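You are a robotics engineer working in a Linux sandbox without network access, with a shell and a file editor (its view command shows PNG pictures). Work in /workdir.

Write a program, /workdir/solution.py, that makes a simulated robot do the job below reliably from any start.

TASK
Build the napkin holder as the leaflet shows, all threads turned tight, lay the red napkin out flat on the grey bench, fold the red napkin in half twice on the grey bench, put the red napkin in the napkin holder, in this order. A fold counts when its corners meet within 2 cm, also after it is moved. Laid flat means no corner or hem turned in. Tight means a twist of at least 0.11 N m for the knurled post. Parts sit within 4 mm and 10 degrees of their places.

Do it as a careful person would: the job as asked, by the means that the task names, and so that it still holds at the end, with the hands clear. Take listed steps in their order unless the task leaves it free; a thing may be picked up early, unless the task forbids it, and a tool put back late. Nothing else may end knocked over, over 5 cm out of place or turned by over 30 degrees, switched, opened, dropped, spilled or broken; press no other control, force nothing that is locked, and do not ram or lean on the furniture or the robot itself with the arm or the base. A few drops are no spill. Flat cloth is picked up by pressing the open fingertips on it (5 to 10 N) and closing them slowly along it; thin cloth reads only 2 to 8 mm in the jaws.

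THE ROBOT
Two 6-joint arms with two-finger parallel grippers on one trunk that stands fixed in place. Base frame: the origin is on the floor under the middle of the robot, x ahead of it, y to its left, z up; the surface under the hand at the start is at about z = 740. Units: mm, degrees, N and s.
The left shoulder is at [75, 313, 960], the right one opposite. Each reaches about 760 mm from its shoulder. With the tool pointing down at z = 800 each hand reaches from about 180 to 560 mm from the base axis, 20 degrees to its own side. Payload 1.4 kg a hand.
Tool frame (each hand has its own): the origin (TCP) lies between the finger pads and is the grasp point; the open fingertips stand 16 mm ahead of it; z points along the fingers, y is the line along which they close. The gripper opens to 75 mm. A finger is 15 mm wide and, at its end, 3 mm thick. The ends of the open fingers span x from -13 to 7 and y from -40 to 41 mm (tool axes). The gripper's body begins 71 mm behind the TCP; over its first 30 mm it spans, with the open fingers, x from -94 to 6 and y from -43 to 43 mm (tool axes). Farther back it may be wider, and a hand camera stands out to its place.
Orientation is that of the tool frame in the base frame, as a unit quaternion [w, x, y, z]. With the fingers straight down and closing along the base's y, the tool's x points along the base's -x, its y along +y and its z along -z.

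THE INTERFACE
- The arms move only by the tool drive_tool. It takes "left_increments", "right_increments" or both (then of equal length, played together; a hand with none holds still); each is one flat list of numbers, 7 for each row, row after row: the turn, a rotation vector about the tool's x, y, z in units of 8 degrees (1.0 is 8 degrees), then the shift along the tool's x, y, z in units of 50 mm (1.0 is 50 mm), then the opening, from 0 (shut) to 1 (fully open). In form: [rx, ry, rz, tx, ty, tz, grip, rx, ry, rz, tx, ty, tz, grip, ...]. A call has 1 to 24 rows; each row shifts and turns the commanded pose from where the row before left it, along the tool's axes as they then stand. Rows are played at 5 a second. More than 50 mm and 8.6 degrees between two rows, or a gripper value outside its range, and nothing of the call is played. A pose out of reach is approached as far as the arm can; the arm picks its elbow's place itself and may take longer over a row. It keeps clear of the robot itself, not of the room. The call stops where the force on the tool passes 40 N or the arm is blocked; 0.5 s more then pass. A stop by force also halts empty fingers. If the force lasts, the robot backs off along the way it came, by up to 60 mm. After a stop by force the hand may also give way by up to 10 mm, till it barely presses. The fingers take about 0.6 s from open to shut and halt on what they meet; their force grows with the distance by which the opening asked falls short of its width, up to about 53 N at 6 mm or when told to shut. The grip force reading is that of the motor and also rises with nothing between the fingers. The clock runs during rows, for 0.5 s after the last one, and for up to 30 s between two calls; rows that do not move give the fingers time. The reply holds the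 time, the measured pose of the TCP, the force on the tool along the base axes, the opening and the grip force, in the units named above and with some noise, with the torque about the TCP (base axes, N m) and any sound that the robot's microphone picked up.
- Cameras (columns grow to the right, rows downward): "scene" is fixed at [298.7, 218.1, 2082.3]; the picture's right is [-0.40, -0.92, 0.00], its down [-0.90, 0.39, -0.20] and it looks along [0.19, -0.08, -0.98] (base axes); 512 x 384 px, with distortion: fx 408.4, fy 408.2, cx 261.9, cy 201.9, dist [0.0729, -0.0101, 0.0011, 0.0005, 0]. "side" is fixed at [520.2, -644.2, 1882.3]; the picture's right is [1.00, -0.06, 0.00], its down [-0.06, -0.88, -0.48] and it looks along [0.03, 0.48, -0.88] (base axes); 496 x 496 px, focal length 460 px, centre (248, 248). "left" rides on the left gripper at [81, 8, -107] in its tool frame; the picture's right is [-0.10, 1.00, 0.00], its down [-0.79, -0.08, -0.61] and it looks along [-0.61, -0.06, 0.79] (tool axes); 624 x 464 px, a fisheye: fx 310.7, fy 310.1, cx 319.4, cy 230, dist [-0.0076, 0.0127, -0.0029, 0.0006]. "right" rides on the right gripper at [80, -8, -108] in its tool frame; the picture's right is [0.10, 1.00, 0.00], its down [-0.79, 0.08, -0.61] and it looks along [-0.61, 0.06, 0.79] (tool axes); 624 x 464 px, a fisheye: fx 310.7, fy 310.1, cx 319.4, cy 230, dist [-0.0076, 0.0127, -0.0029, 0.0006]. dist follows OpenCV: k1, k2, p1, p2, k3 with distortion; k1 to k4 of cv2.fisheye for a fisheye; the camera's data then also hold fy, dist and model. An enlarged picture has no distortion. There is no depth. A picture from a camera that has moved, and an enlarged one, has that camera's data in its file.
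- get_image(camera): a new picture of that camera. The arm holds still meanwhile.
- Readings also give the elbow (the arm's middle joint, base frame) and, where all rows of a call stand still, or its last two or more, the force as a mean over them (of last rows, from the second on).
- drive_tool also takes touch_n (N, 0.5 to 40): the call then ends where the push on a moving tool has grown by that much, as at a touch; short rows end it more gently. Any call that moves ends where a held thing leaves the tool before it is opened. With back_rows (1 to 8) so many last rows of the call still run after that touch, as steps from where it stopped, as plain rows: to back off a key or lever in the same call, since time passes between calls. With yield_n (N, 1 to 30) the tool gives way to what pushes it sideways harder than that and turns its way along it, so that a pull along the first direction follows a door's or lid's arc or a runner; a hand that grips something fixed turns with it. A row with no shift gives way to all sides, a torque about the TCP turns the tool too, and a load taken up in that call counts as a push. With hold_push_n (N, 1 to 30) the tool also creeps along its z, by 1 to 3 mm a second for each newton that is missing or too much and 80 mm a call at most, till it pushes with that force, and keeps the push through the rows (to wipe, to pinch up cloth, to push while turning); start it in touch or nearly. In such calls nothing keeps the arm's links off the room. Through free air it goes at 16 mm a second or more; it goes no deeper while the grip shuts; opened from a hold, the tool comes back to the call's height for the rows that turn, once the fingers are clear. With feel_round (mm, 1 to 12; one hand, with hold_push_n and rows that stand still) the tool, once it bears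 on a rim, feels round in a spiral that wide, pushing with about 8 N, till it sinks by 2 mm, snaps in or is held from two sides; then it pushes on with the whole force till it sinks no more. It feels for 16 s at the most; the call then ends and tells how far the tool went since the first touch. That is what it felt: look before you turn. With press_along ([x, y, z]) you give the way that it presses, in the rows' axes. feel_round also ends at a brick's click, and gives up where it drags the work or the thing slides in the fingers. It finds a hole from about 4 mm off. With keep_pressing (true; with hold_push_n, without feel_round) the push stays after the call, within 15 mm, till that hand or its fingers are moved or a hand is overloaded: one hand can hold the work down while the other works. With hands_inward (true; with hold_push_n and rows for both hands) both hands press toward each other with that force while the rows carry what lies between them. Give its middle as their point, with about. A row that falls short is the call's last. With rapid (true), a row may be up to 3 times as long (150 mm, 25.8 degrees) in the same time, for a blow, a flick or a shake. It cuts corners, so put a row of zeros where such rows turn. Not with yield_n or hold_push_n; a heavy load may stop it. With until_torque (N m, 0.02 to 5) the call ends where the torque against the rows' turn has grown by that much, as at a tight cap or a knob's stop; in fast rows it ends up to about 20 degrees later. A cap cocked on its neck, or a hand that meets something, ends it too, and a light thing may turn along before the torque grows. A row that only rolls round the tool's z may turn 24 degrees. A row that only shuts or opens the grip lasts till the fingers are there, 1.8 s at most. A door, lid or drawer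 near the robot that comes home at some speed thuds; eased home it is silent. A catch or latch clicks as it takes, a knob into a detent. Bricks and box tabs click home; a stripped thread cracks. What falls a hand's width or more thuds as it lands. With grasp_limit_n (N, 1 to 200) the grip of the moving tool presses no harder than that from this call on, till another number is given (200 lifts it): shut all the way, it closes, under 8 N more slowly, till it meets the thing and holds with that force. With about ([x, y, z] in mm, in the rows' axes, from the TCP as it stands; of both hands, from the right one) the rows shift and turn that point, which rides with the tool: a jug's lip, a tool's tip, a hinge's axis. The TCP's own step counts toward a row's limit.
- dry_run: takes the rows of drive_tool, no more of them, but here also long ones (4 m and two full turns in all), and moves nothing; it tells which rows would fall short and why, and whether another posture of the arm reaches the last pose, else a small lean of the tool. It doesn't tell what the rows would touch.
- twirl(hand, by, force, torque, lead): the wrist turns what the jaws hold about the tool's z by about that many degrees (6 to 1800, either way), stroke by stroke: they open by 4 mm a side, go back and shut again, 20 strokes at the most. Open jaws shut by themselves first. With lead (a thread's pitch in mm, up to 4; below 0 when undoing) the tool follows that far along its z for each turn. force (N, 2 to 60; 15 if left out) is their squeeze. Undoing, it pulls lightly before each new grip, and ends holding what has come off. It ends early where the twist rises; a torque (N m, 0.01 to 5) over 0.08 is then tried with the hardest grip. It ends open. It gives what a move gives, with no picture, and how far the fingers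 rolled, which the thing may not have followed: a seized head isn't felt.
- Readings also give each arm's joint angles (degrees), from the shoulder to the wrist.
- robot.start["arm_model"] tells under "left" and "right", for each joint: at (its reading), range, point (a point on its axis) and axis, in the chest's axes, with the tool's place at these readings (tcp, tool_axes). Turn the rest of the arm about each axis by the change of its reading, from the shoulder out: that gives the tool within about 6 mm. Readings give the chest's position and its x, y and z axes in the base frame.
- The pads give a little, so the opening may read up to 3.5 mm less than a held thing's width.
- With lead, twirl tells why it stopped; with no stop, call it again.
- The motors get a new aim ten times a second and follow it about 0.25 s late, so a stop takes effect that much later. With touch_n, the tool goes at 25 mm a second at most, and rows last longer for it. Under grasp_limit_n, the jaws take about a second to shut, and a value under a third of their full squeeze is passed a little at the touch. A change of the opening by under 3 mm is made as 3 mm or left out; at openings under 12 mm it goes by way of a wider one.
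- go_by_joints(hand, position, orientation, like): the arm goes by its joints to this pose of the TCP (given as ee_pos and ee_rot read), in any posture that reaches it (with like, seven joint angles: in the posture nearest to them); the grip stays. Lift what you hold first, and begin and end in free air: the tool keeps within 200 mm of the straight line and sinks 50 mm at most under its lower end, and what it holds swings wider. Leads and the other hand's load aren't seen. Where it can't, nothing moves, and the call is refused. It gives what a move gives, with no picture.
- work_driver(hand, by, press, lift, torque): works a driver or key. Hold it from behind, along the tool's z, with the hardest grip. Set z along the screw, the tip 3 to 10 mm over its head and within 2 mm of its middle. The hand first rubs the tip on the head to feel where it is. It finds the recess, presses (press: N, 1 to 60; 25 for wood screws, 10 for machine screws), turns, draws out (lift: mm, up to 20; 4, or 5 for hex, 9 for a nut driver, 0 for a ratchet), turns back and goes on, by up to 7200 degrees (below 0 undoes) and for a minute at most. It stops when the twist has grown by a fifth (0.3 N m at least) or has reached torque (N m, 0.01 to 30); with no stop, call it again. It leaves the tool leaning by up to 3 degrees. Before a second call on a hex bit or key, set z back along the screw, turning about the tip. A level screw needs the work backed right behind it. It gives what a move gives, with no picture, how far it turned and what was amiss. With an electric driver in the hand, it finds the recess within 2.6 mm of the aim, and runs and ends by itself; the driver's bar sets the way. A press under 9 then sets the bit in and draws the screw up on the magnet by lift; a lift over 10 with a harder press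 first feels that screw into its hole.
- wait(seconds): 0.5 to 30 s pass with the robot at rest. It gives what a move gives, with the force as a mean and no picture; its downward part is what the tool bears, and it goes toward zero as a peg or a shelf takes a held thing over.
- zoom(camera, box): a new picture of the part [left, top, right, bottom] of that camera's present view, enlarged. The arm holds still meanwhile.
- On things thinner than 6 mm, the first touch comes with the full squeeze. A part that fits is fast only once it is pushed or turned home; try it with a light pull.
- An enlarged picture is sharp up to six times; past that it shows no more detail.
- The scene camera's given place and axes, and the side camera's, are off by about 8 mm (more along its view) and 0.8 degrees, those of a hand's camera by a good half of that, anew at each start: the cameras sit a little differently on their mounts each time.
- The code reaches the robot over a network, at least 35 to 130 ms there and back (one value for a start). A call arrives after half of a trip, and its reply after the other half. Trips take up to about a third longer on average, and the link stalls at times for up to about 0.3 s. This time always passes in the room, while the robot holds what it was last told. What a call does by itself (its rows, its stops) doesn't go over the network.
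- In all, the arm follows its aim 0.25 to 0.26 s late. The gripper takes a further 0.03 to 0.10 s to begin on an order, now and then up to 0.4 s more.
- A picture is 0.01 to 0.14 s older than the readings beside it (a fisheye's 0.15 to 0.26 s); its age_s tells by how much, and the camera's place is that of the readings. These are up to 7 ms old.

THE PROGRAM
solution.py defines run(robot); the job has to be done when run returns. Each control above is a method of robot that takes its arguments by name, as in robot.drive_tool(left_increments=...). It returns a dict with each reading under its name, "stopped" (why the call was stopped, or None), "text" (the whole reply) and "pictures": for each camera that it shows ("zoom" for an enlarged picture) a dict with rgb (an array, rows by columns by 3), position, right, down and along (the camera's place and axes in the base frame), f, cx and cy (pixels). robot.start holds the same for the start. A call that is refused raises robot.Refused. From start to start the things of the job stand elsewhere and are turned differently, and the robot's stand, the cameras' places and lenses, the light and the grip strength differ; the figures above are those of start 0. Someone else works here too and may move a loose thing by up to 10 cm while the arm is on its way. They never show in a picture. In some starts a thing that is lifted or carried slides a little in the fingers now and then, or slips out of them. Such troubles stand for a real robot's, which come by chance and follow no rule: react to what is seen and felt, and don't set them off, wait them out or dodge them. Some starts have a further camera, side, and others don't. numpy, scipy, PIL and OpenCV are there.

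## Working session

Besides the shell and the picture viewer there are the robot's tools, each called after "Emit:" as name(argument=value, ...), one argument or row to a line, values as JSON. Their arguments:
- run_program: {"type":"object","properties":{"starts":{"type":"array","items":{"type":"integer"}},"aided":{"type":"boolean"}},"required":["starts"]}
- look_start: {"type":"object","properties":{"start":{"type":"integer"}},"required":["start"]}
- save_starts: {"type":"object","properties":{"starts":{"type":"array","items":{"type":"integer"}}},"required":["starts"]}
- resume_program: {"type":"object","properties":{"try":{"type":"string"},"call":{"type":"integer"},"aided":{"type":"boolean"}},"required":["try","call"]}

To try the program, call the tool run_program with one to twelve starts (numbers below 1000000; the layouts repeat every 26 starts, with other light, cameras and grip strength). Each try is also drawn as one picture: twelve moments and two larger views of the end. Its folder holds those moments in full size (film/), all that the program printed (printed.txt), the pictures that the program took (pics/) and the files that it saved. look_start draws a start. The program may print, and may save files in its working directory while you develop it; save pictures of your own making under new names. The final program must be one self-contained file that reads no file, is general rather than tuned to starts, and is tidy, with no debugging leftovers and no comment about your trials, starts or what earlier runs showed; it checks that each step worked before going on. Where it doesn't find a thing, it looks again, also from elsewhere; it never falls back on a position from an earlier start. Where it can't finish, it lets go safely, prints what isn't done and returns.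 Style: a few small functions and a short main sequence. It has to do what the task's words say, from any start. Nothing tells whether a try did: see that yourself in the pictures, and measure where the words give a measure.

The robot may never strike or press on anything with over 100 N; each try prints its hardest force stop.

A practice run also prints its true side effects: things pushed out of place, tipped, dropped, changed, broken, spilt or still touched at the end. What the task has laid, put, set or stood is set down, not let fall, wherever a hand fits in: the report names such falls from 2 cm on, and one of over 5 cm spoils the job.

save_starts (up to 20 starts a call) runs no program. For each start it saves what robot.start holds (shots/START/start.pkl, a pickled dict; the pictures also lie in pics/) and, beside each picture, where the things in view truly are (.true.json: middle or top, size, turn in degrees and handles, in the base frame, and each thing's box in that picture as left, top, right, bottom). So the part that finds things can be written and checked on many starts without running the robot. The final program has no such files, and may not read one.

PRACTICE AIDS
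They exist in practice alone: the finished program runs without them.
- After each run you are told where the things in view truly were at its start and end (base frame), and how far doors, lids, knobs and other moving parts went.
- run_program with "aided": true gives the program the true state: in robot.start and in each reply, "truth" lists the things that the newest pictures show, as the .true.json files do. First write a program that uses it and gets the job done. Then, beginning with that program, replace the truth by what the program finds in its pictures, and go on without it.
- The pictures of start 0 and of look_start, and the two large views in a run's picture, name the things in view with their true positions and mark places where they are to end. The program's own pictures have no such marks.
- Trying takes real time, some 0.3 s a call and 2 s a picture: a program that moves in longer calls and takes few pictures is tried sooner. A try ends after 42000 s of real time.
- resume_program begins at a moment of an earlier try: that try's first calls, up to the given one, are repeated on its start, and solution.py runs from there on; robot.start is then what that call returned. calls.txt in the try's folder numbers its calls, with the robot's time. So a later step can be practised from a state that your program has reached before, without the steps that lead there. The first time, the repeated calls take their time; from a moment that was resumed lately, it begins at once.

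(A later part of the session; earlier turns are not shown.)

```bash
cd /workdir && sed -n 300,662p src/f_assemble.py
```

```text
    except Mishap:
        giver.part = part
        raise
    giver.go(backed(giver.aim, 50))
    park(room, giver)


# ---------------------------------------------------------------- seating the parts

def sight_holder(room, view, hiding=(), reaches=NEAR_SEARCH):
    """The holder's pose as a hand's camera sees it, and that sight."""
    camera, holder = [view.tool, view.hand.mount], Unknown(room.holder, (reaches[0] / 3,) * 2 + (2,), (0.5, 0.5, reaches[0] / 10))
    hiding = own_hand(view, camera) + [([holder, p.seat], p.kind.solids) for p in room.parts if p.fast] + list(hiding)
    sight = Sight(view, camera, [holder], HOLDER, hiding)
    share = fit([sight], [holder], reaches)
    trace(sight, f"holder {share:.2f}")
    if share < 0.55:
        raise Mishap("the holder is not where it was")
    place_holder(room, holder.value)
    return holder, sight


def watch(room, part, seat):
    """Bring the left hand's camera to see a seat from the side, which the right hand's sees from above."""
    left, right = room.rig.hands
    point = carry(seat, (0, 0, 30))
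    tools = lookouts(room, left, point, (330, 400, 480, 580, 700), 815)
    gazes, ranges = gaze_of(left, tools, point), norm((tools @ left.mount)[:, :3, 3] - point)
    sideways = 1 if part.kind is POST else np.minimum(np.abs(gazes @ seat[:3, 0]), 0.75)
    merits = sideways - np.abs(gazes[:, 2] + 0.4) - ranges / 600 - np.abs(left.joints(tools) - left.joints(left.aim)).sum(1) / 3000
    best, seated = tools[np.argsort(-merits)[:180:15]], seat @ inv(right.grasp)
    gaps = [min(gap_to_partner(left, tool), arms_apart({left: tool, right: seated}), 40) for tool in best]
    for tool in best[np.argsort(np.negative(gaps), kind="stable")[:4]]:
        with contextlib.suppress(Mishap):
            return travel(room, left, tool, JAW_SPAN)


def sight_seat(room, part):
    """Correct the pose of a part that is held at its seat; returns the seat's pose as seen with it."""
    (left, hand), kind = room.rig.hands, part.kind
    view, side = hand.picture(), left.picture()
    part.pose = swung(part, view) if kind is RAIL else part.pose
    middle = pose(part.middle, hand.pose)
    place, lookout = Unknown(middle, (3, 0.5, 3), (3, 3, 3)), Unknown(side.tool, 8, 1.5)
    body = [place, inv(middle) @ part.pose]
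    holder, above = sight_holder(room, view, [(body, kind.solids)])
    beside = Sight(side, [lookout, left.mount], [holder], HOLDER, above.screens + own_hand(side, [lookout]))
    sights, own = [], []
    for whole in [above] + [beside] * (fit([beside], [lookout], NEAR_SEARCH) > 0.55):
        near = room.rig.zoom(whole.view, np.r_[outskirts(part, 6), carry(room.holder @ part.seat, box((-20, 20), (-20, 20), (0,)))], 104)
        sights += [whole, Sight(near, whole.camera, [holder], HOLDER[:2] + (RIMS if kind is RAIL else HOLDER[2:] + STUDS), whole.screens)]
        own.append(Sight(near, whole.camera, body, kind.solids, own_hand(view, above.camera) + own_hand(whole.view, whole.camera) + [([holder], HOLDER[1:])]))
    fit(sights + own, [holder, place, lookout], (30, 20, 14, 10, 7, 5, 3, 2))
    trace(sights[1::2] + own, f"seat {np.round([s.matched() / max(20, s.expected) for s in sights + own], 2)}")
    if sum(s.matched() for s in own) > 0.5 * max(20, sum(s.expected for s in own)):
        hand.grasp = inv(hand.pose) @ resolve(body)
    part.pose = hand.pose @ hand.grasp
    seat = min(holder.value @ part.seat @ kind.turns, key=lambda seat: apart(seat, part.pose)[1])
    print("   seen", untwist(inv(seat) @ part.pose), truth_at(room, part, seat))
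    return seat


def held_well(hand):
    """Whether the part sits in the fingers about as one of the grips for seating it has it."""
    kind = hand.part.kind
    return hand.grip < kind.last and np.all(np.array(apart(inv(hand.grasp), kind.grips[hand.grip])) < (16, 18))


def over_seat(room, part):
    """Bring the held part close over its seat; returns the seat's pose as the hand sees it."""
    hand, kind = room.rig.right, part.kind
    tools = room.holder @ part.seat @ kind.turns @ inv(hand.grasp)
    slack = seat_margins(room, part, inv(hand.grasp)[None])[:, 0]
    if kind is POST:
        first = strokes(hand, room.holder @ part.seat)[1]
        liking = -np.array([apart(tool, first)[1] for tool in tools]) / 10
    else:
        liking = unit(at(room.holder) - at(room.holder @ part.seat)) @ -tools[:, :3, 0].T
    seat = room.holder @ part.seat @ kind.turns[np.argmax(np.minimum(slack, 6) + liking)]
    aloft = np.array([moved(seat @ inv(hand.grasp), height * Z) for height in (64, 55, 46)])
    travel(room, hand, aloft[np.argmax(np.minimum(hand.slack(aloft), 1))])
    require(check_grasp(room, hand), f"a {kind.name} has shifted in the right hand")
    watch(room, part, seat)
    for height in (kind.mouth + 18, kind.mouth + 6):
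        seat = hover(room, part, seat, height)
    return seat


def hover(room, part, seat, height):
    """Hold a part at a height over its seat, and look at both."""
    hand = room.rig.right
    require(hand.width > 1 and held_well(hand), f"a {part.kind.name} has shifted in the right hand")
    hand.go(moved(seat @ inv(hand.grasp), height * Z), 15)
    hand.settle(moved(seat @ inv(hand.grasp), height * Z))
    return sight_seat(room, part)


def probes(kind):
    """Changes to a seat's pose at which to try a part, in turn."""
    ring = [pose(radius * turn(Z, a)[:3, 0]) for radius in (1.8, 3.5) for a in range(0, 360, 60)]
    turned = [shift(y=end) @ turn(Z, angle) @ shift(y=-end) for angle in (1, -1) for end in (SOCKET_Y, -SOCKET_Y)]
    along = [shift(y=y) for y in (3, -3, 6, -6)]
    return [np.eye(4)] * 2 + {POST: ring, RAIL: turned + along[:2] + ring[:6], PLATE: along + ring[:6]}[kind]


def push_in(room, part, seat, depth):
    """Lower the held part into its seat, trying round about till its foot gets down to `depth`; returns the aim that holds it there."""
    hand, kind = room.rig.right, part.kind
    tries, heights = probes(kind), {}
    for fresh in range(len(tries)):
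        limit = np.clip(max(heights.values(), default=0) - 6, depth, depth + 3 * (kind is not RAIL))
        number = min(heights, key=heights.get) if depth <= min(heights.values(), default=limit) < limit else fresh
        above = moved(seat @ tries[number] @ inv(hand.grasp), (kind.mouth + 2.5) * Z)
        hand.go(above)
        hand.settle(above, 0.5)
        down = moved(hand.aim, -(kind.mouth + 1) * Z)
        hand.follow(hand.line(down, 4) + [hand.pushing(down, -3 * Z, at(hand.grasp))] * 2)
        heights[number] = part.pose[2, 3] - seat[2, 3] + FLEX * max(0, hand.force[2])
        print("   push", kind.name, number, untwist(inv(seat) @ part.pose), hand.force, round(heights[number], 1), truth_of(room, part))
        centred = moved(down, (at(seat @ tries[number]) - at(part.pose)) * [0.7, 0.7, 0])
        if "snap" in room.rig.heard or (heights[number] < limit and (kind is POST or stands_in(room, part))):
            return centred
        hand.go(moved(down, (kind.mouth + 7) * Z))
        if kind is RAIL or heights[number] < limit or fresh % 3 == 0:
            seat = hover(room, part, seat, kind.mouth + 6)
    hand.go(moved(above, 40 * Z))
    raise Mishap(f"a {kind.name} does not go into its seat")


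def stands_in(room, part):
    """Whether the foot of the held part is seen in its seat, and not beside it."""
    seat = sight_seat(room, part)
    ends = box((0,), np.array((-0.5, 0.5)) * np.ptp(part.kind.points[:, 1]), (0,))
    off = carry(inv(seat) @ part.pose, ends) - ends
    print("   stands", off.ravel())
    return norm(off[:, :2]).max() < 6


def strokes(hand, seat):
    """The longest run of poses in which the hand can roll round the head of a post on its seat."""
    rolls = np.array([seat @ shift(z=54) @ DOWN @ turn(Z, a) for a in np.arange(0, 720, 7.5)])
    good = (hand.slack(rolls) > 2) & (np.abs(hand.joints(rolls)[:, 5]) < 100)
    runs = [list(run) for ok, run in itertools.groupby(range(len(rolls)), good.__getitem__) if ok]
    return rolls[max(runs, key=len, default=[])[:24]]


def screw_on(room, part, seat):
    """Turn a post down its stud till the jaws slip round its head; their squeeze limits the torque."""
    hand, head = room.rig.right, part.kind.widths[0]
    down = push_in(room, part, seat, 7.5)
    stroke = strokes(hand, seat)
    hand.go(down)
    park(room, room.rig.left)
    hand.part, turned, tight = None, 0, False
    while not tight and turned < 2400:
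        now = np.argmin([apart(hand.aim, t)[1] for t in stroke])
        if turned == 0 and now < len(stroke) - 4 and apart(hand.aim, stroke[now])[1] < 10:
            hand.follow(stroke[now:])
            turned, now = 7.5 * (len(stroke) - now), len(stroke) - 1
        hand.jaws(head + 11)
        hand.follow([*stroke[now::-3], stroke[0]], rapid=True) if apart(hand.aim, stroke[now])[1] < 10 else travel(room, hand, stroke[0])
        hand.settle(stroke[0], 1.0, 3)
        if hand.jaws(0, grasp_limit_n=SCREW_SQUEEZE if turned < 1200 else 200) < head - 5:
            raise Mishap("a post came off its stud")
        hand.follow([stroke[1], stroke[2], stroke[2]])
        lag = hand.joints(hand.aim)[5] - hand.joints(hand.pose)[5]
        tight = (room.rig.reply["right_moment"][2] + JOINT_STIFFNESS[5] * (lag - 0.5)) / 2 > TIGHT
        print("   stroke", turned, round(lag, 2), room.rig.reply["right_moment"][2], untwist(inv(stroke[2]) @ hand.pose)[:3])
        hand.follow([stroke[3]] * 2) if tight else hand.follow(stroke[3:], until_torque=0.2)
        turned += apart(stroke[0], hand.pose)[1]
    release(room, hand)
    if not tight:
        raise Failed("a post does not get tight")
    return True


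def click_in(room, part, seat):
    """Press a rail down, rocking it a little, till it snaps in."""
    hand = room.rig.right
    down = push_in(room, part, seat, 6.0)
    for force in range(8, 61, 6):
        slid = at(part.pose) - at(seat) + FLEX * hand.force[2] * Z
        if "snap" in room.rig.heard or hand.force[2] > 32 or slid[2] < -8 or norm(slid[:2]) > 12:
            break
        rocking = [moved(down, 2.5 * turn(Z, a)[:3, 0]) for a in (0, 90, 180, 270)] + [down] * 2
        hand.follow([hand.pushing(p, -force * Z, at(hand.grasp)) for p in rocking])
        print("   press", force, untwist(inv(seat) @ part.pose), hand.force, room.rig.heard)
    if "snap" not in room.rig.heard:
        hand.follow(hand.line(down, 20) + hand.line(moved(down, 50 * Z), 10, down))
        raise Mishap("a rail does not snap in")
    hand.go(moved(down, -2 * Z), 20)
    release(room, hand)
    return True


def slot_in(room, part, seat):
    """Stand the name plate in its slot; tells whether it is seen to sit right once the fingers are open."""
    hand, middle = room.rig.right, part.kind.middle
    hand.go(push_in(room, part, seat, 6.0))
    hand.jaws(hand.width + 10)
    off = inv(sight_seat(room, part)) @ part.pose
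    release(room, hand, 0)
    return norm(carry(off, middle) - middle) < 4 and abs(off[2, 1]) < np.sin(np.radians(5))


# ---------------------------------------------------------------- building the holder

LANE = 435.0


def workable(room, holder, spare):
    """Whether the right hand reaches all the empty seats of the holder at this pose, with some mm to spare."""
    hand = room.rig.right
    holder = moved(holder, spare * unit((at(holder) - shoulder(hand.side)) * [1, 1, 0]))
    for part in room.parts:
        if part.kind is POST and not part.fast:
            if len(strokes(hand, holder @ part.seat)) < 8:
                return False
        elif not part.fast:
            tools = ((holder @ part.seat @ part.kind.turns)[:, None] @ part.kind.grips[:part.kind.last]).reshape(-1, 4, 4)
            good = (np.minimum(hand.slack(tools), hand.slack(moved(tools, 45 * Z))) > 3) & (tools[:, 2, 2] < -0.7)
            if not np.any(good & (trunk_gap(hand, tools, hand_balls(16)) > 5)):
                return False
    return True


def lane(room, holder):
    """The width of bench that is left for the napkin between the holder and the board."""
    return carry(inv(room.bench) @ room.board, BOARD[0].points)[:, 1].min() - carry(inv(room.bench) @ holder, HOLDER[0].points)[:, 1].max()


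def roomy(room, holder):
    """From 0 to 3, how well a pose of the holder suits the building, and leaves room for the napkin."""
    return workable(room, holder, 22) * (1 + np.digitize(lane(room, holder), (LANE - 20, LANE + 20)))


def dragged(holder, socket, by):
    """Where the holder ends when one of its sockets is dragged a little way."""
    point, lever = carry(holder, socket), holder[:3, :3] @ socket
    swing = np.degrees(np.cross(lever, by)[2] / (lever[:2] @ lever[:2] + 170 ** 2))
    return pose(point + by) @ turn(Z, swing) @ pose(-point) @ holder


def stands_free(room, holder):
    """Whether the holder at this pose is on the bench, and has come too near to nothing."""
    rims = [carry(place, box(*[np.linspace(-HOLDER_HALF, HOLDER_HALF, 7)] * 2, (8,))) for place in (holder, room.holder)]
    things = [(block, -10) for block in room.heap] + [(block, 5) for block in [*room.clutter, Block(room.board, (*BOARD_HALF, 99))]]
    return within(rims[0], room.bench, BENCH_SIZE / 2 + 25).all() and all(
        block.distance(rims[0]).min() > min(least, block.distance(rims[1]).min()) for block, least in things)


def socket_grips(room, socket):
    """The free grips on a socket, in the holder's frame and the best first. A rail has to stand between the fingers."""
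    hand, tools = room.rig.right, room.holder @ pose(socket) @ attitudes((0, 15, 30)) @ shift(z=-16)
    tools = tools[np.minimum(hand.slack(tools), hand.slack(backed(tools, LOOK_BACK))) > 4]
    grips = inv(room.holder) @ (tools[room.clearance(hand, tools, 32, other=False) > 1] if len(tools) else tools)
    if any(part.fast and part.kind is RAIL for part in room.parts):
        grips = grips[np.abs(grips[:, 0, 1]) > 0.99]
    return grips[np.argsort(10 * grips[:, 2, 2] - grips[:, :3, 0] @ unit(socket))]


def plan_drag(room, rating):
    """The shortest of the drags that bring the holder to a best rated pose: a socket grip, and the holder's poses on the way."""
    hand, best = room.rig.right, (0, None, None)
    drags = [(socket, grips, turn(Z, way)[:3, 0], [room.holder]) for socket in box((-SOCKET_X, SOCKET_X), (-SOCKET_Y, SOCKET_Y), (HOLDER_TOP + 4,))
             for grips in [socket_grips(room, socket)] if len(grips) for way in range(0, 360, 20)]
    for socket, grips, way, path in sorted(drags, key=lambda drag: drag[2][0]) * 22:
        holder = dragged(path[-1], socket, 15 * way)
        if best[0] < 3 and stands_free(room, holder):
            path.append(holder)
            tools = np.array(path)[:, None] @ grips
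            good = np.minimum(hand.slack(tools[::-3]).min(0), hand.slack(backed(tools[-1], 75))) > 4
            if good.any():
                best = max(best, (rating(room, holder), grips[good.argmax()], np.array(path)), key=lambda drag: drag[0])
    require(best[0], "the holder cannot be brought within reach")
    return best[1:]


def drag_holder(room, rating=roomy):
    """Pull the holder along by one of its sockets; returns whether the hand got a hold of that."""
    hand = room.rig.right
    grip, path = plan_drag(room, rating)
    print("   drag", at(grip), at(path[0]), heading(path[0, :3, 0]), at(path[-1]), heading(path[-1, :3, 0]))
    travel(room, hand, backed(room.holder @ grip, LOOK_BACK), 50)
    run_in(hand, sight_holder(room, hand.picture())[0].value @ grip, 32)
    held = 11 < hand.jaws(0) < 20
    if held:
        for goal in [*path[1:], path[-1]] @ inv(path[0]) @ hand.pose:
            hand.go(hand.corrected(goal, 0.9, 70), 12)
        place_holder(room, hand.pose @ inv(grip))
        hand.go(hand.pose)
    release(room, hand, 16)
    hand.go(backed(hand.aim, 30), opening=50)
    print("   dragged", held, at(room.holder), heading(room.holder[:3, 0]))
    sight_holder(room, hand.picture(), reaches=WIDE_SEARCH)
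    print("   sighted", at(room.holder), heading(room.holder[:3, 0]))
    return held


def fit_step(room, part):
    """Take the next step with a part, from whichever hand has it."""
    left, right = room.rig.hands
    if not workable(room, room.holder, -4 if right.part or left.part else 4):
        if right.part:
            put_down(room, right)
        drag_holder(room)
    elif not left.part and not right.part:
        pick_up(room, first_to_take(room, part))
    elif part not in (left.part, right.part):
        put_down(room, left if left.part else right)
    elif left.part:
        pass_on(room, part)
    elif not held_well(right):
        put_down(room, right)
    else:
        room.rig.heard = ""
        part.fast = {POST: screw_on, RAIL: click_in, PLATE: slot_in}[part.kind](room, part, over_seat(room, part))
        place_holder(room, room.holder)
    return part.fast


def find_again(room, part):
    """Look anew at the bench and at the part; a held one that gives trouble is laid down, to be taken afresh."""
    relocate(room)
    for hand in room.rig.hands:
        if hand.part and check_grasp(room, hand) and room.mishaps % 3:
            return
        if hand.part:
            return put_down(room, hand)
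    search(room, part)


def persist(room, what, step, recover, most=10):
    """Take steps till one has a result, and return that; after a mishap, recover first."""
    room.mishaps, amiss = 0, False
    for _ in range(3 * most):
        try:
            if amiss:
                recover()
            amiss = False
            result = step()
            if result:
                return result
        except Mishap as mishap:
            print(f"Trying again: {mishap}.")
            room.mishaps, amiss = room.mishaps + 1, True
        if room.mishaps > most:
            break
        checkpoint(room, what)
    if amiss:
        recover()
    raise Failed(f"I could not {what}")


def build_holder(room):
    """Fit the parts in the leaflet's order."""
    list_parts(room)
    for part in room.parts[:2]:
        persist(room, "find both posts", lambda: search(room, part) or True, lambda: relocate(room), 3)
    if lane(room, room.holder) < LANE:
        persist(room, "make room", lambda: drag_holder(room), lambda: relocate(room))
    for part in room.parts:
        persist(room, f"fit a {part.kind.name}", lambda: fit_step(room, part), lambda: find_again(room, part))
```

```bash
cd /workdir && sed -n 96,200p runs/154_start40/log.txt | grep -E "pick|rail|board" | cut -c1-60 | tr '\n' ';' | cut -c1-1800; echo; ls runs/154_start40 | grep -v ck_ | tr '\n' ' ' | cut -c1-600; cd dev; ../py - <<'E'
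from PIL import Image
import numpy as np, glob
from mont import mont
fs=[f for n in ('t47','t49','t54','t60') for f in glob.glob(f'/workdir/runs/154_start40/{n}*')][:4]+sorted(glob.glob('/workdir/runs/154_start45/pics/*scene*.png'))[-1:]+sorted(glob.glob('/workdir/runs/154_start45/pics/*scene*.png'))[:1]
print(fs)
mont([np.array(Image.open(f).convert('RGB').resize((640,480))) for f in fs],'/workdir/a.png',3,1,[f[-20:] for f in fs])
E
```

```text
Trying again: a rail is not where it was.;[checkpoint fit a rail: call 333];   t52 rail 0.22 a2;   t53 rail 0.43 a7;   t54 rail 0.00 a2;   t55 rail 0.53 a7;   t56 rail 0.58 a7;   t57 rail 0.80 a7;   t58 rail 0.92 a0;   t59 rail 0.43 a7;   pick left -inf None None;STORY [no hand can get at a rail];Trying again: no hand can get at a rail.;[checkpoint fit a rail: call 372];   t62 rail 0.22 a2;   t63 rail 0.43 a7;   t64 rail 0.00 a2;   t65 rail 0.67 a7;   t66 rail 0.52 a7;   t67 rail 0.48 a7;   t68 rail 0.75 a7;   t69 rail 0.90 a0;   t70 rail 0.45 a7;   pick left 6.280442781933202 196 20;   t71 rail 0.00 a2;   t72 rail 0.00 a2;   t73 rail 0.46 a7;   t74 rail 0.34 a7;   t75 rail 0.68 a7;STORY [a rail is not where it was];Trying again: a rail is not where it was.;[checkpoint fit a rail: call 420];   t78 rail 0.22 a2;   t79 rail 0.42 a7;   t80 rail 0.46 a7;   t81 rail 0.58 a7;   t82 rail 0.60 a7;   t83 rail 0.88 a0;   t84 rail 0.48 a7;   pick left 7.045609414296843 261 20;   t85 rail 0.08 a2;   t86 rail 0.29 a2;   t87 rail 0.00 a2;   t88 rail 0.00 a2;   t89 rail 0.00 a2;STORY [a rail is not where it was];Trying again: a rail is not where it was.;[checkpoint fit a rail: call 462];   t92 rail 0.22 a2;   t93 rail 0.44 a7;   t94 rail 0.49 a7;   t95 rail 0.52 a7;   t96 rail 0.56 a7;   t97 rail 0.46 a7;   t98 rail 0.62 a7;   t99 rail 0.80 a7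;   t100 rail 0.86 a0;   t101 rail 0.92 a0;   pick left 0.5670533158508579 410 14;   t102 rail 0.00 a2;   t103 rail 0.27 a2;   t104 rail 0.28 a2;   t105 rail 0.41 a7;   t106 rail 0.36 a7;STORY [a rail is not where it was];Trying again: a rail is not where it was.;[checkpoint fit a rail: call 510];   t109 rail 0.22 a2;   t110 rail 0.42 a7;   t111 rail 0.65 a7;   t112 rail 0.83 a0;   t113 rail 0.91 a0;   t114 rail 0.62 a7;   pick left 5.93712601592

calls.pkl calls.txt film film.png log.txt pics printed.txt solution.py story.txt t000.jpg t001.jpg t002.jpg t003.jpg t004.jpg t005.jpg t006.jpg t007.jpg t008.jpg t009.jpg t010.jpg t011.jpg t012.jpg t013.jpg t014.jpg t015.jpg t016.jpg t017.jpg t018.jpg t019.jpg t020.jpg t021.jpg t022.jpg t023.jpg t024.jpg t025.jpg t026.jpg t027.jpg t028.jpg t029.jpg t030.jpg t031.jpg t032.jpg t033.jpg t034.jpg t035.jpg t036.jpg t037.jpg t038.jpg t039.jpg t040.jpg t041.jpg t042.jpg t043.jpg t044.jpg t045.jpg t046.jpg t047.jpg t048.jpg t049.jpg t050.jpg t051.jpg t052.jpg t053.jpg t054.jpg t055.jpg t056.jpg t057.j
['/workdir/runs/154_start45/pics/332_scene.png', '/workdir/runs/154_start45/pics/000_scene.png']
```

View /workdir/a.png

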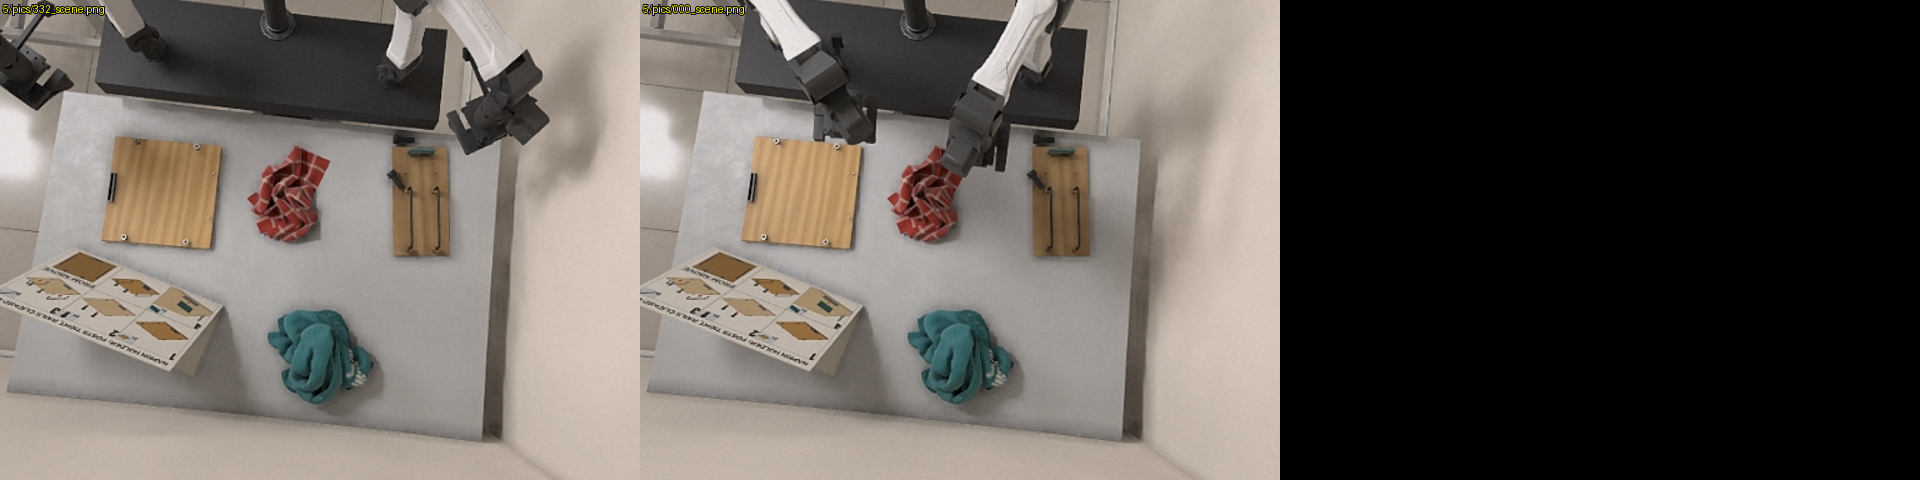

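```bash
cd /workdir/dev; cat util.py | head -60; ../py - <<'E'
from PIL import Image
import numpy as np, glob
from mont import mont
fs=[f'/workdir/runs/154_start40/t{n:03d}.jpg' for n in (46,47,49,52,58,71)]
mont([np.array(Image.open(f).convert('RGB').resize((640,480))) for f in fs],'/workdir/a.png',3,1,[f[-20:] for f in fs])
E
head -30 /workdir/runs/154_start45/log.txt | cut -c1-120
```

```text
import json,pickle,sys
sys.path.insert(0,'/workdir/dev')
from lib import *
from PIL import Image
from mont import mont
np.set_printoptions(precision=2,suppress=True,linewidth=170)
def loadpic(path):
    d=json.load(open(path.replace('.png','.json'))); d['rgb']=np.array(Image.open(path).convert('RGB')); return View(d)
def calls(run):
    f=open(f'/workdir/runs/{run}/calls.pkl','rb'); out=[]
    while True:
        try: out.append(pickle.load(f))
        except EOFError: return out
def save(p,rgb): Image.fromarray(rgb).save(p)
def shot(i): return pickle.load(open(f'/workdir/shots/{i}/start.pkl','rb'))
def truth(i): return json.load(open(f'/workdir/shots/{i}/pics/000_scene.true.json'))['things']
def readpose(r,h):
    w,x,y,z=r[h+'_ee_rot']; return pose(r[h+'_ee_pos'],Rotation.from_quat([x,y,z,w]).as_matrix())
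def draw(sights,scale=1,crop=False):
    v=sights[0].view; im=cv2.resize(v.rgb,None,fx=scale,fy=scale,interpolation=cv2.INTER_CUBIC); U=[]
    for s in sights:
        p=s.contour(4.0)[0]; U.append(v.pixels(p))
        for u in v.pixels(p): cv2.circle(im,tuple(int(a*16) for a in (u+.5)*scale-.5),12,(255,0,255),-1,cv2.LINE_AA,4)
        if hasattr(s,'rays'):
            ok=np.abs(s.misses())<2.5*s.noise
            for u,o in zip(v.pixels(s.rays),ok): cv2.circle(im,tuple(int(a*16) for a in (u+.5)*scale-.5),12,(0,255,0) if o else (255,0,0),-1,cv2.LINE_AA,4)
    if crop and len(np.concatenate(U)):
        U=np.concatenate(U)*scale; a=np.maximum(U.min(0)-25,0).astype(int); b=(U.max(0)+25).astype(int); im=im[a[1]:b[1],a[0]:b[0]]
    return im
def handviews(run):
    """(hand, view, last reading) for each hand picture"""
    out=[];last=None
    for n,a,r in calls(run):
        if 'left_ee_pos' in r: last=r
        if n=='get_image' and a['camera'] in('left','right'): out.append((a['camera'],View(r['pictures'][a['camera']]),last))
    return out
def sildist(solids,T,rays):
    d=[(rays@s.placed(T).outline()[2].T).max(1) for s in solids if s.look]
    return np.min(d,0)
def refine_shape(P,sigma,groups,iters=3):
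    """groups: list of (unknowns,[(sight,shapefn)]); joint GN with Schur complement"""
    P0=P.copy();P=P.copy()
    for it in range(iters):
        A=np.diag(1/sigma**2);b=(P-P0)/sigma**2;keep=[];allr=[]
        for us,ss in groups:
            def f(P): return np.concatenate([sildist(fn(P),s.relation(),s.rays)*s.view.focal[0]/s.noise for s,fn in ss])
            r=f(P);allr.append(r);w=1/(1+(r/2)**2)**2
            Jp=np.array([(f(P+0.02*e)-r)/0.02 for e in np.eye(len(P))]);Ju=[]
            for u in us:
                for k in range(6):
                    u.step[k]+=.005;Ju.append((f(P)-r)/.005);u.step[k]-=.005
            Ju=np.array(Ju);st=np.concatenate([u.step for u in us])
            C=np.linalg.inv((Ju*w)@Ju.T+np.eye(len(st)));B=(Jp*w)@Ju.T;g=(Ju*w)@r+st
            A+=(Jp*w)@Jp.T-B@C@B.T;b+=(Jp*w)@r-B@C@g;keep.append((us,C,B,g))
        dP=-np.linalg.solve(A,b);P+=dP
        for us,C,B,g in keep:
            for u,d in zip(us,(-C@(g+B.T@dP)).reshape(-1,6)): u.step+=d
        print('med',np.median(np.abs(np.concatenate(allr))),P)
    return P
def kept(run,name):
   t0 0.92
   t1 0.97
   t2 holder 0.87
   t3 holder 0.87
   t4 holder 0.92
   t5 holder 0.95
   t6 holder 0.95
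   t7 holder 0.90
   t8 board 0.97
   t9 board 0.98
   t10 board 0.93
   t11 board 0.96
   t12 board 0.97
   t13 board 0.97
   t14 board 0.94
   t15 board 0.91
   t16 holder 0.97
   t17 holder 0.93
   t18 holder 0.92
   t19 board 0.97
[checkpoint surveyed: call 61]
surveyed: sim 123 real 159 call 61
   t20 post 0.79 a7
   t21 post 0.52 a7
   t22 post 0.29 a2
   t23 post 0.22 a2
   t24 post 0.43 a7
   t25 post 0.32 a7
   t26 post 0.20 a2
   t27 post 0.11 a2
```

View /workdir/a.png

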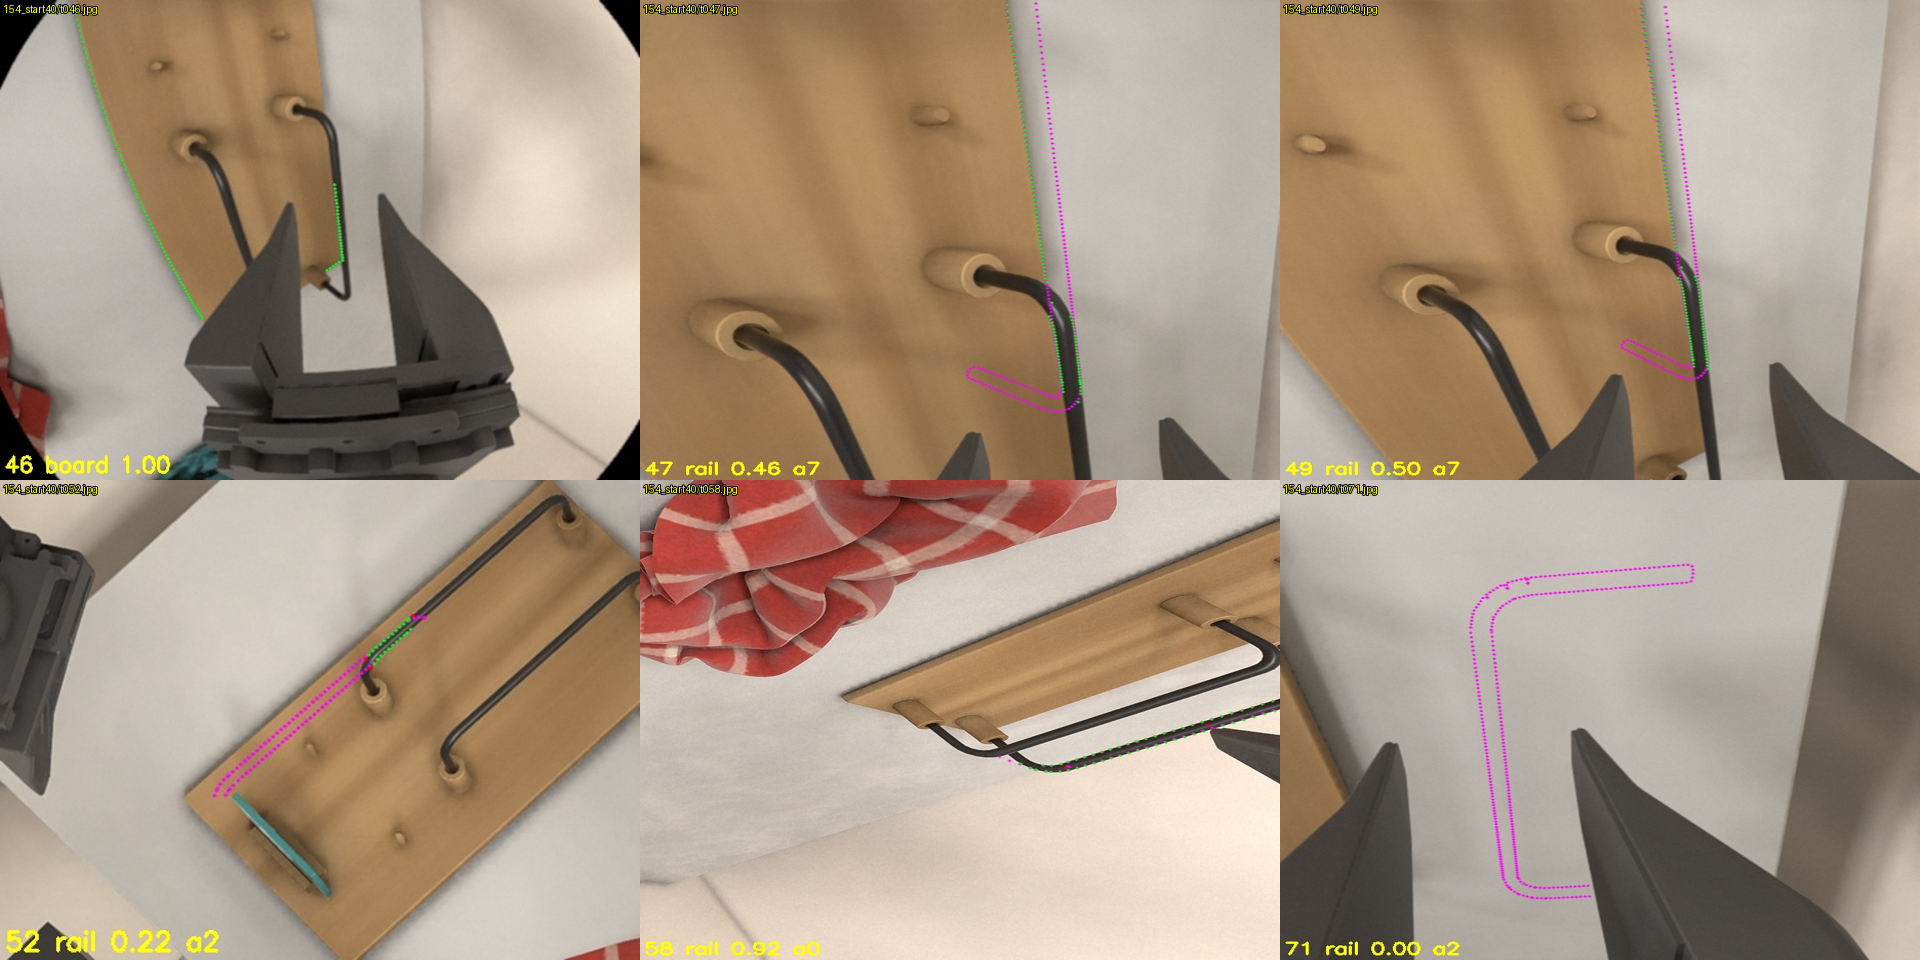

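```bash
cd /workdir; cat src/d_survey.py; sed -n 60,90p dev/util.py
```

```text
# ---------------------------------------------------------------- finding the bench and boards, and calibrating

WIDE_SEARCH, NEAR_SEARCH, FINE_SEARCH = (50, 35, 25, 18, 12, 8, 5, 3, 2), (16, 11, 8, 5, 3, 2), (6, 4, 3, 2)


class Plan:
    """A picture redrawn as seen from straight above, for one height."""

    def __init__(self, view, z, low, high, cell):
        self.low, self.cell = np.array(low[:2], float), cell
        self.points = np.dstack(np.meshgrid(np.arange(low[0], high[0], cell), np.arange(low[1], high[1], cell), [z], indexing="ij"))
        pixels = view.project(self.points)
        self.seen = view.inside(pixels)
        self.rgb = sample(view.rgb, pixels)
        self.logs = np.log(cv2.GaussianBlur(self.rgb.astype(np.float32), (0, 0), 0.8) + 20)

    def cells(self, points):
        return (np.asarray(points)[..., :2] - self.low) / self.cell

    def place(self, cells):
        return self.low + np.asarray(cells) * self.cell


def best_rectangle(plan, score, half, band, yaws):
    """The flat pose of the rectangle that has the highest scores just inside and the lowest just outside."""
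    span = int((norm(half) + band) / plan.cell) + 1
    grid = np.dstack(np.mgrid[-span:span + 1, -span:span + 1]) * plan.cell
    best = (-np.inf, None)
    for yaw in yaws:
        over = (np.abs(grid @ turn(Z, yaw)[:2, :2]) - half).max(-1)
        kernel = np.float32(-np.sign(over) * (np.abs(over) < band))
        match = cv2.filter2D(np.float32(score * plan.seen), -1, kernel, borderType=cv2.BORDER_CONSTANT)
        cell = np.unravel_index(match.argmax(), match.shape)
        if match[cell] > best[0]:
            best = (match[cell], flat_pose(*plan.place(cell), yaw))
    return best[1]


def within(points, centre, half):
    return (np.abs(carry(inv(centre), points)[..., :2]) < half).all(-1)


def find_bench(view):
    """The bench is a cooler grey than the walls and the floor."""
    plan = Plan(view, BENCH_Z, (-300, -1400), (1400, 1000), 10.0)
    light, warmth = plan.logs.mean(-1), plan.logs[..., 0] - plan.logs[..., 2]
    plain = plan.seen & (light > np.median(light[plan.seen]) - 0.45) & (np.abs(warmth - np.median(warmth[plan.seen])) < 0.2)
    around = ndimage.uniform_filter(warmth * plain, 21) / np.maximum(ndimage.uniform_filter(1.0 * plain, 21), 1e-3)
    return best_rectangle(plan, np.clip(around - warmth, -0.03, 0.03) * plain, BENCH_SIZE / 2, 50, range(-60, 61, 3))


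def bench_colours(plan, bench):
    """Redness, yellowness and lightness, relative to the bench's grey."""
    logs = plan.logs - np.median(plan.logs[plan.seen & within(plan.points, bench, BENCH_SIZE / 2)], axis=0)
    return logs[..., 0] - logs[..., 1], logs[..., 1] - logs[..., 2], logs.mean(-1)


def own_hand(view, camera):
    """The looking hand, as a screen that hides things."""
    return [(camera[:1], gripper(view.width))] if view.hand else []


def oriented(view, guess, turns, mark, look, before):
    """Of the turns of a board that look alike, the one nearest to how it stood, or with its mark where the picture has it."""
    options = [guess @ turn(Z, a) for a in turns]
    if before is not None:
        return min(options, key=lambda option: apart(option, before)[1])
    scores = [np.sort(sample(tone(view, look), view.project(carry(t, mark))[None])[0])[-len(mark) // 3:].mean() for t in options]
    return options[int(np.argmax(scores))]


SLOT_MARK = box(np.linspace(-30, 30, 7), (SLOT_Y - 3, SLOT_Y, SLOT_Y + 3), (SLOT_TOP - 2,))
STAND_MARK = box(np.linspace(-30, 30, 7), (-132, -128, -124), (25, 35, 45))


def sight_boards(room):
    """For the holder and the parts board, how well the scene camera shows it, and its pose."""
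    view = room.rig.overview()
    plan = Plan(view, BENCH_Z + 8, (-200, -1100), (1000, 900), 5.0)
    red, yellow, _ = bench_colours(plan, room.bench)
    wood = (yellow > 0.2) & (red > 0.05) & (red < 1.3 * yellow) & within(plan.points, room.bench, BENCH_SIZE / 2)
    holder = best_rectangle(plan, wood, np.full(2, HOLDER_HALF), 40, range(0, 90, 2))
    board = best_rectangle(plan, wood & ~within(plan.points, holder, HOLDER_HALF + 20), BOARD_HALF, 40, range(0, 180, 2))
    found = []
    for guess, shape, *marks in ((holder, HOLDER, (0, 90, 180, 270), SLOT_MARK, "dark", room.holder),
                                 (board, BOARD, (0, 180), STAND_MARK, "teal", room.board)):
        near = room.rig.zoom(view, carry(guess, shape[0].points * 1.2))
        place = Unknown(oriented(near, guess, *marks), (8, 8, 0), (0, 0, 3))
        camera = Unknown(near.pose, (0, 0, 15), 0)
        sight = Sight(near, [camera], [place], shape)
        found.append((fit([sight], [place, camera], WIDE_SEARCH[3:]), place.value))
        trace(sight, f"{found[-1][0]:.2f}")
    return found


def find_boards(room):
    """The poses of the holder and the parts board; the arms are moved where they hide them."""
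    found = []
    for inward in (False, True):
        for hand in room.rig.hands:
            travel(room, hand, shift(240, 130 * hand.side, 990) @ turn(Z, -25 * hand.side) @ DOWN if inward else park_pose(room, hand))
        found.append(sight_boards(room))
        shares, places = zip(*(max(options, key=lambda option: option[0]) for options in zip(*found)))
        if min(shares) > 0.85:
            break
    return [place if share > 0.6 or before is None else before for share, place, before in zip(shares, places, (room.holder, room.board))]


def calibrate_mount(hand, views):
    """Find how the camera sits on the hand from the fingers' outlines."""
    mount = Unknown(hand.mount, 4.0, 0.3)
    if fit([Sight(v, [mount], [], gripper(v.width, "dark")) for v in views], [mount], WIDE_SEARCH[1:]) < 0.5:
        raise Failed(f"the {hand.name} camera does not show the fingers")
    hand.mount = mount.value


class Calibration:
    """Joint offsets of both arms, the scene camera's pose and the boards' places, from sightings of the boards."""

    def __init__(self, room):
        self.room, self.sightings = room, []
        self.guesses = (room.holder, room.board, room.rig.scene_pose)
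        self.x = np.zeros(30)
        self.spread = np.r_[[0.7, 0.9, 0.9, 4, 3, 3, 18, 14, 8] * 2, [25, 25, 3] * 2, [6, 6, 9, 0.6, 0.6, 0.6]]

    def add(self, view, name, reaches=WIDE_SEARCH):
        hand, shape = view.hand, {"holder": HOLDER, "board": BOARD}[name]
        camera = Unknown(view.tool if hand else view.pose, 15 if hand else 25, 4 if hand else 1.5)
        chain = [camera, hand.mount] if hand else [camera]
        sight = Sight(view, chain, [getattr(self.room, name)], shape, own_hand(view, chain))
        share = fit([sight], [camera], reaches)
        trace(sight, f"{name} {share:.2f}")
        if share < (0.8 if hand else 0.6):
            return False
        slop = np.diag(np.square([0.8] * 3 + [0.15] * 3 if hand else [0.3] * 3 + [0.02] * 3))
        self.sightings.append((hand, hand and inverse(hand.side, hand.read), name, inv(getattr(self.room, name)) @ camera.value,
                               np.linalg.inv(np.linalg.cholesky(camera.covariance + slop))))
        self.solve()
        return True

    def add_scene(self):
        rig = self.room.rig
        for name in ("holder", "board"):
            self.add(rig.zoom(rig.overview(), carry(getattr(self.room, name), box((-170, 170), (-170, 170), (0,)))), name, WIDE_SEARCH[2:])

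    def unpack(self, x):
        x = x * self.spread
        arms = {hand: (x[9 * i:9 * i + 6], x[9 * i + 6:9 * i + 9]) for i, hand in enumerate(self.room.rig.hands)}
        boards = {name: self.guesses[i] @ flat_pose(*x[18 + 3 * i:21 + 3 * i], z=0) for i, name in enumerate(("holder", "board"))}
        return arms, boards, self.guesses[2] @ twist(x[24:])

    def errors(self, x):
        arms, boards, scene = self.unpack(x)
        out = [x]
        for hand, joints, name, seen, weight in self.sightings:
            camera = moved(forward(hand.side, joints + arms[hand][0]), arms[hand][1]) if hand else scene
            error = weight @ untwist(inv(boards[name] @ seen) @ camera)
            out.append(error / (1 + error @ error / 25) ** 0.25)
        return np.concatenate(out)

    def solve(self):
        self.x = least_squares(self.errors, self.x, method="lm", xtol=1e-3, ftol=1e-3).x
        arms, boards, self.room.rig.scene_pose = self.unpack(self.x)
        self.room.holder, self.room.board = boards["holder"], boards["board"]
        for hand, (offsets, base) in arms.items():
            hand.offsets, hand.base = offsets, base


def varied_lookouts(room, hand, point, distances, count):
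    """Poses that see the point from above, with joint angles as unlike each other as can be."""
    tools = lookouts(room, hand, point, distances, 880)
    steep = -gaze_of(hand, tools, point)[:, 2] if len(tools) else np.zeros(0)
    tools = tools[steep > min(0.75, steep.max(initial=0) - 0.1)]
    joints, chosen = hand.joints(tools) * [2, 1, 1, 1, 1, 0.5], []
    gaps = np.full(len(tools), np.inf)
    while len(chosen) < min(count, len(tools)):
        chosen.append(int(gaps.argmax()) if chosen else int(norm(joints - joints.mean(0)).argmin()))
        gaps = np.minimum(gaps, norm(joints - joints[chosen[-1]]))
    return tools[sorted(chosen, key=lambda i: joints[i, 5])]


def survey(room):
    """Find the bench, the holder and the parts board, and calibrate arms and cameras on them."""
    rig = room.rig
    room.bench = find_bench(View(rig.robot.start["pictures"]["scene"]))
    room.holder, room.board = find_boards(room)
    calibration = Calibration(room)
    for hand, own, far in ((rig.right, "holder", "board"), (rig.left, "board", "holder")):
        views = [look_at(room, hand, at(getattr(room, own)), 380, lowest=900)]
        for opening in (40, JAW_SPAN):
            hand.jaws(opening)
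            views.append(hand.picture())
        calibrate_mount(hand, views)
        good = 0
        for name, distances, count in ((own, (300, 400), 6), (far, (450, 560), 2)):
            for tool in varied_lookouts(room, hand, at(getattr(room, name)), distances, count):
                with contextlib.suppress(Failed):
                    travel(room, hand, tool)
                good += calibration.add(hand.picture(), name, WIDE_SEARCH if good < 3 else NEAR_SEARCH)
        if good < 3:
            raise Failed(f"the {hand.name} camera does not show the boards")
        park(room, hand)
    calibration.add_scene()
    find_clutter(room)
def kept(run,name):
    v=object.__new__(View); v.__dict__=pickle.load(open(f'/workdir/runs/{run}/{name}.pk','rb')); v.tones={}; return v
def loadck(run,n):
    import lib
    class U(pickle.Unpickler):
        def persistent_load(s,i): return None if i=='robot' else getattr(lib,i[2:])
    return U(open(f'/workdir/runs/{run}/ck_{n}.pkl','rb')).load()[:2]
def drawcloth(c,extra=(),scale=1.0,pad=40):
    im=c.plan.rgb.copy(); P=lambda p: tuple(int(round(v)) for v in c.plan.cells(p)[::-1])
    for p in c.outline[::3]: im[P(p)[::-1]]=(255,255,0)
    for t in c.tips():
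        p,d,a=t[:3]; cv2.line(im,P(p),P(p+20*d),(0,0,255),1); cv2.putText(im,'%d'%a,P(p-18*d),0,.4,(0,0,0),1)
    for i,p in enumerate(extra): cv2.circle(im,P(p),4,(0,255,0),1); cv2.putText(im,str(i),P(p),0,.45,(0,255,255),1)
    u=c.plan.cells(c.outline); a=np.maximum(u.min(0)-pad,0).astype(int); b=(u.max(0)+pad).astype(int)
    return cv2.resize(im[a[0]:b[0],a[1]:b[1]],None,fx=scale,fy=scale,interpolation=cv2.INTER_CUBIC)
def ck(run,n):
    room=loadck(run,n)[0]
    for p in room.parts: p.kind={'post':POST,'rail':RAIL}.get(p.kind.name,PLATE)
    return room
```

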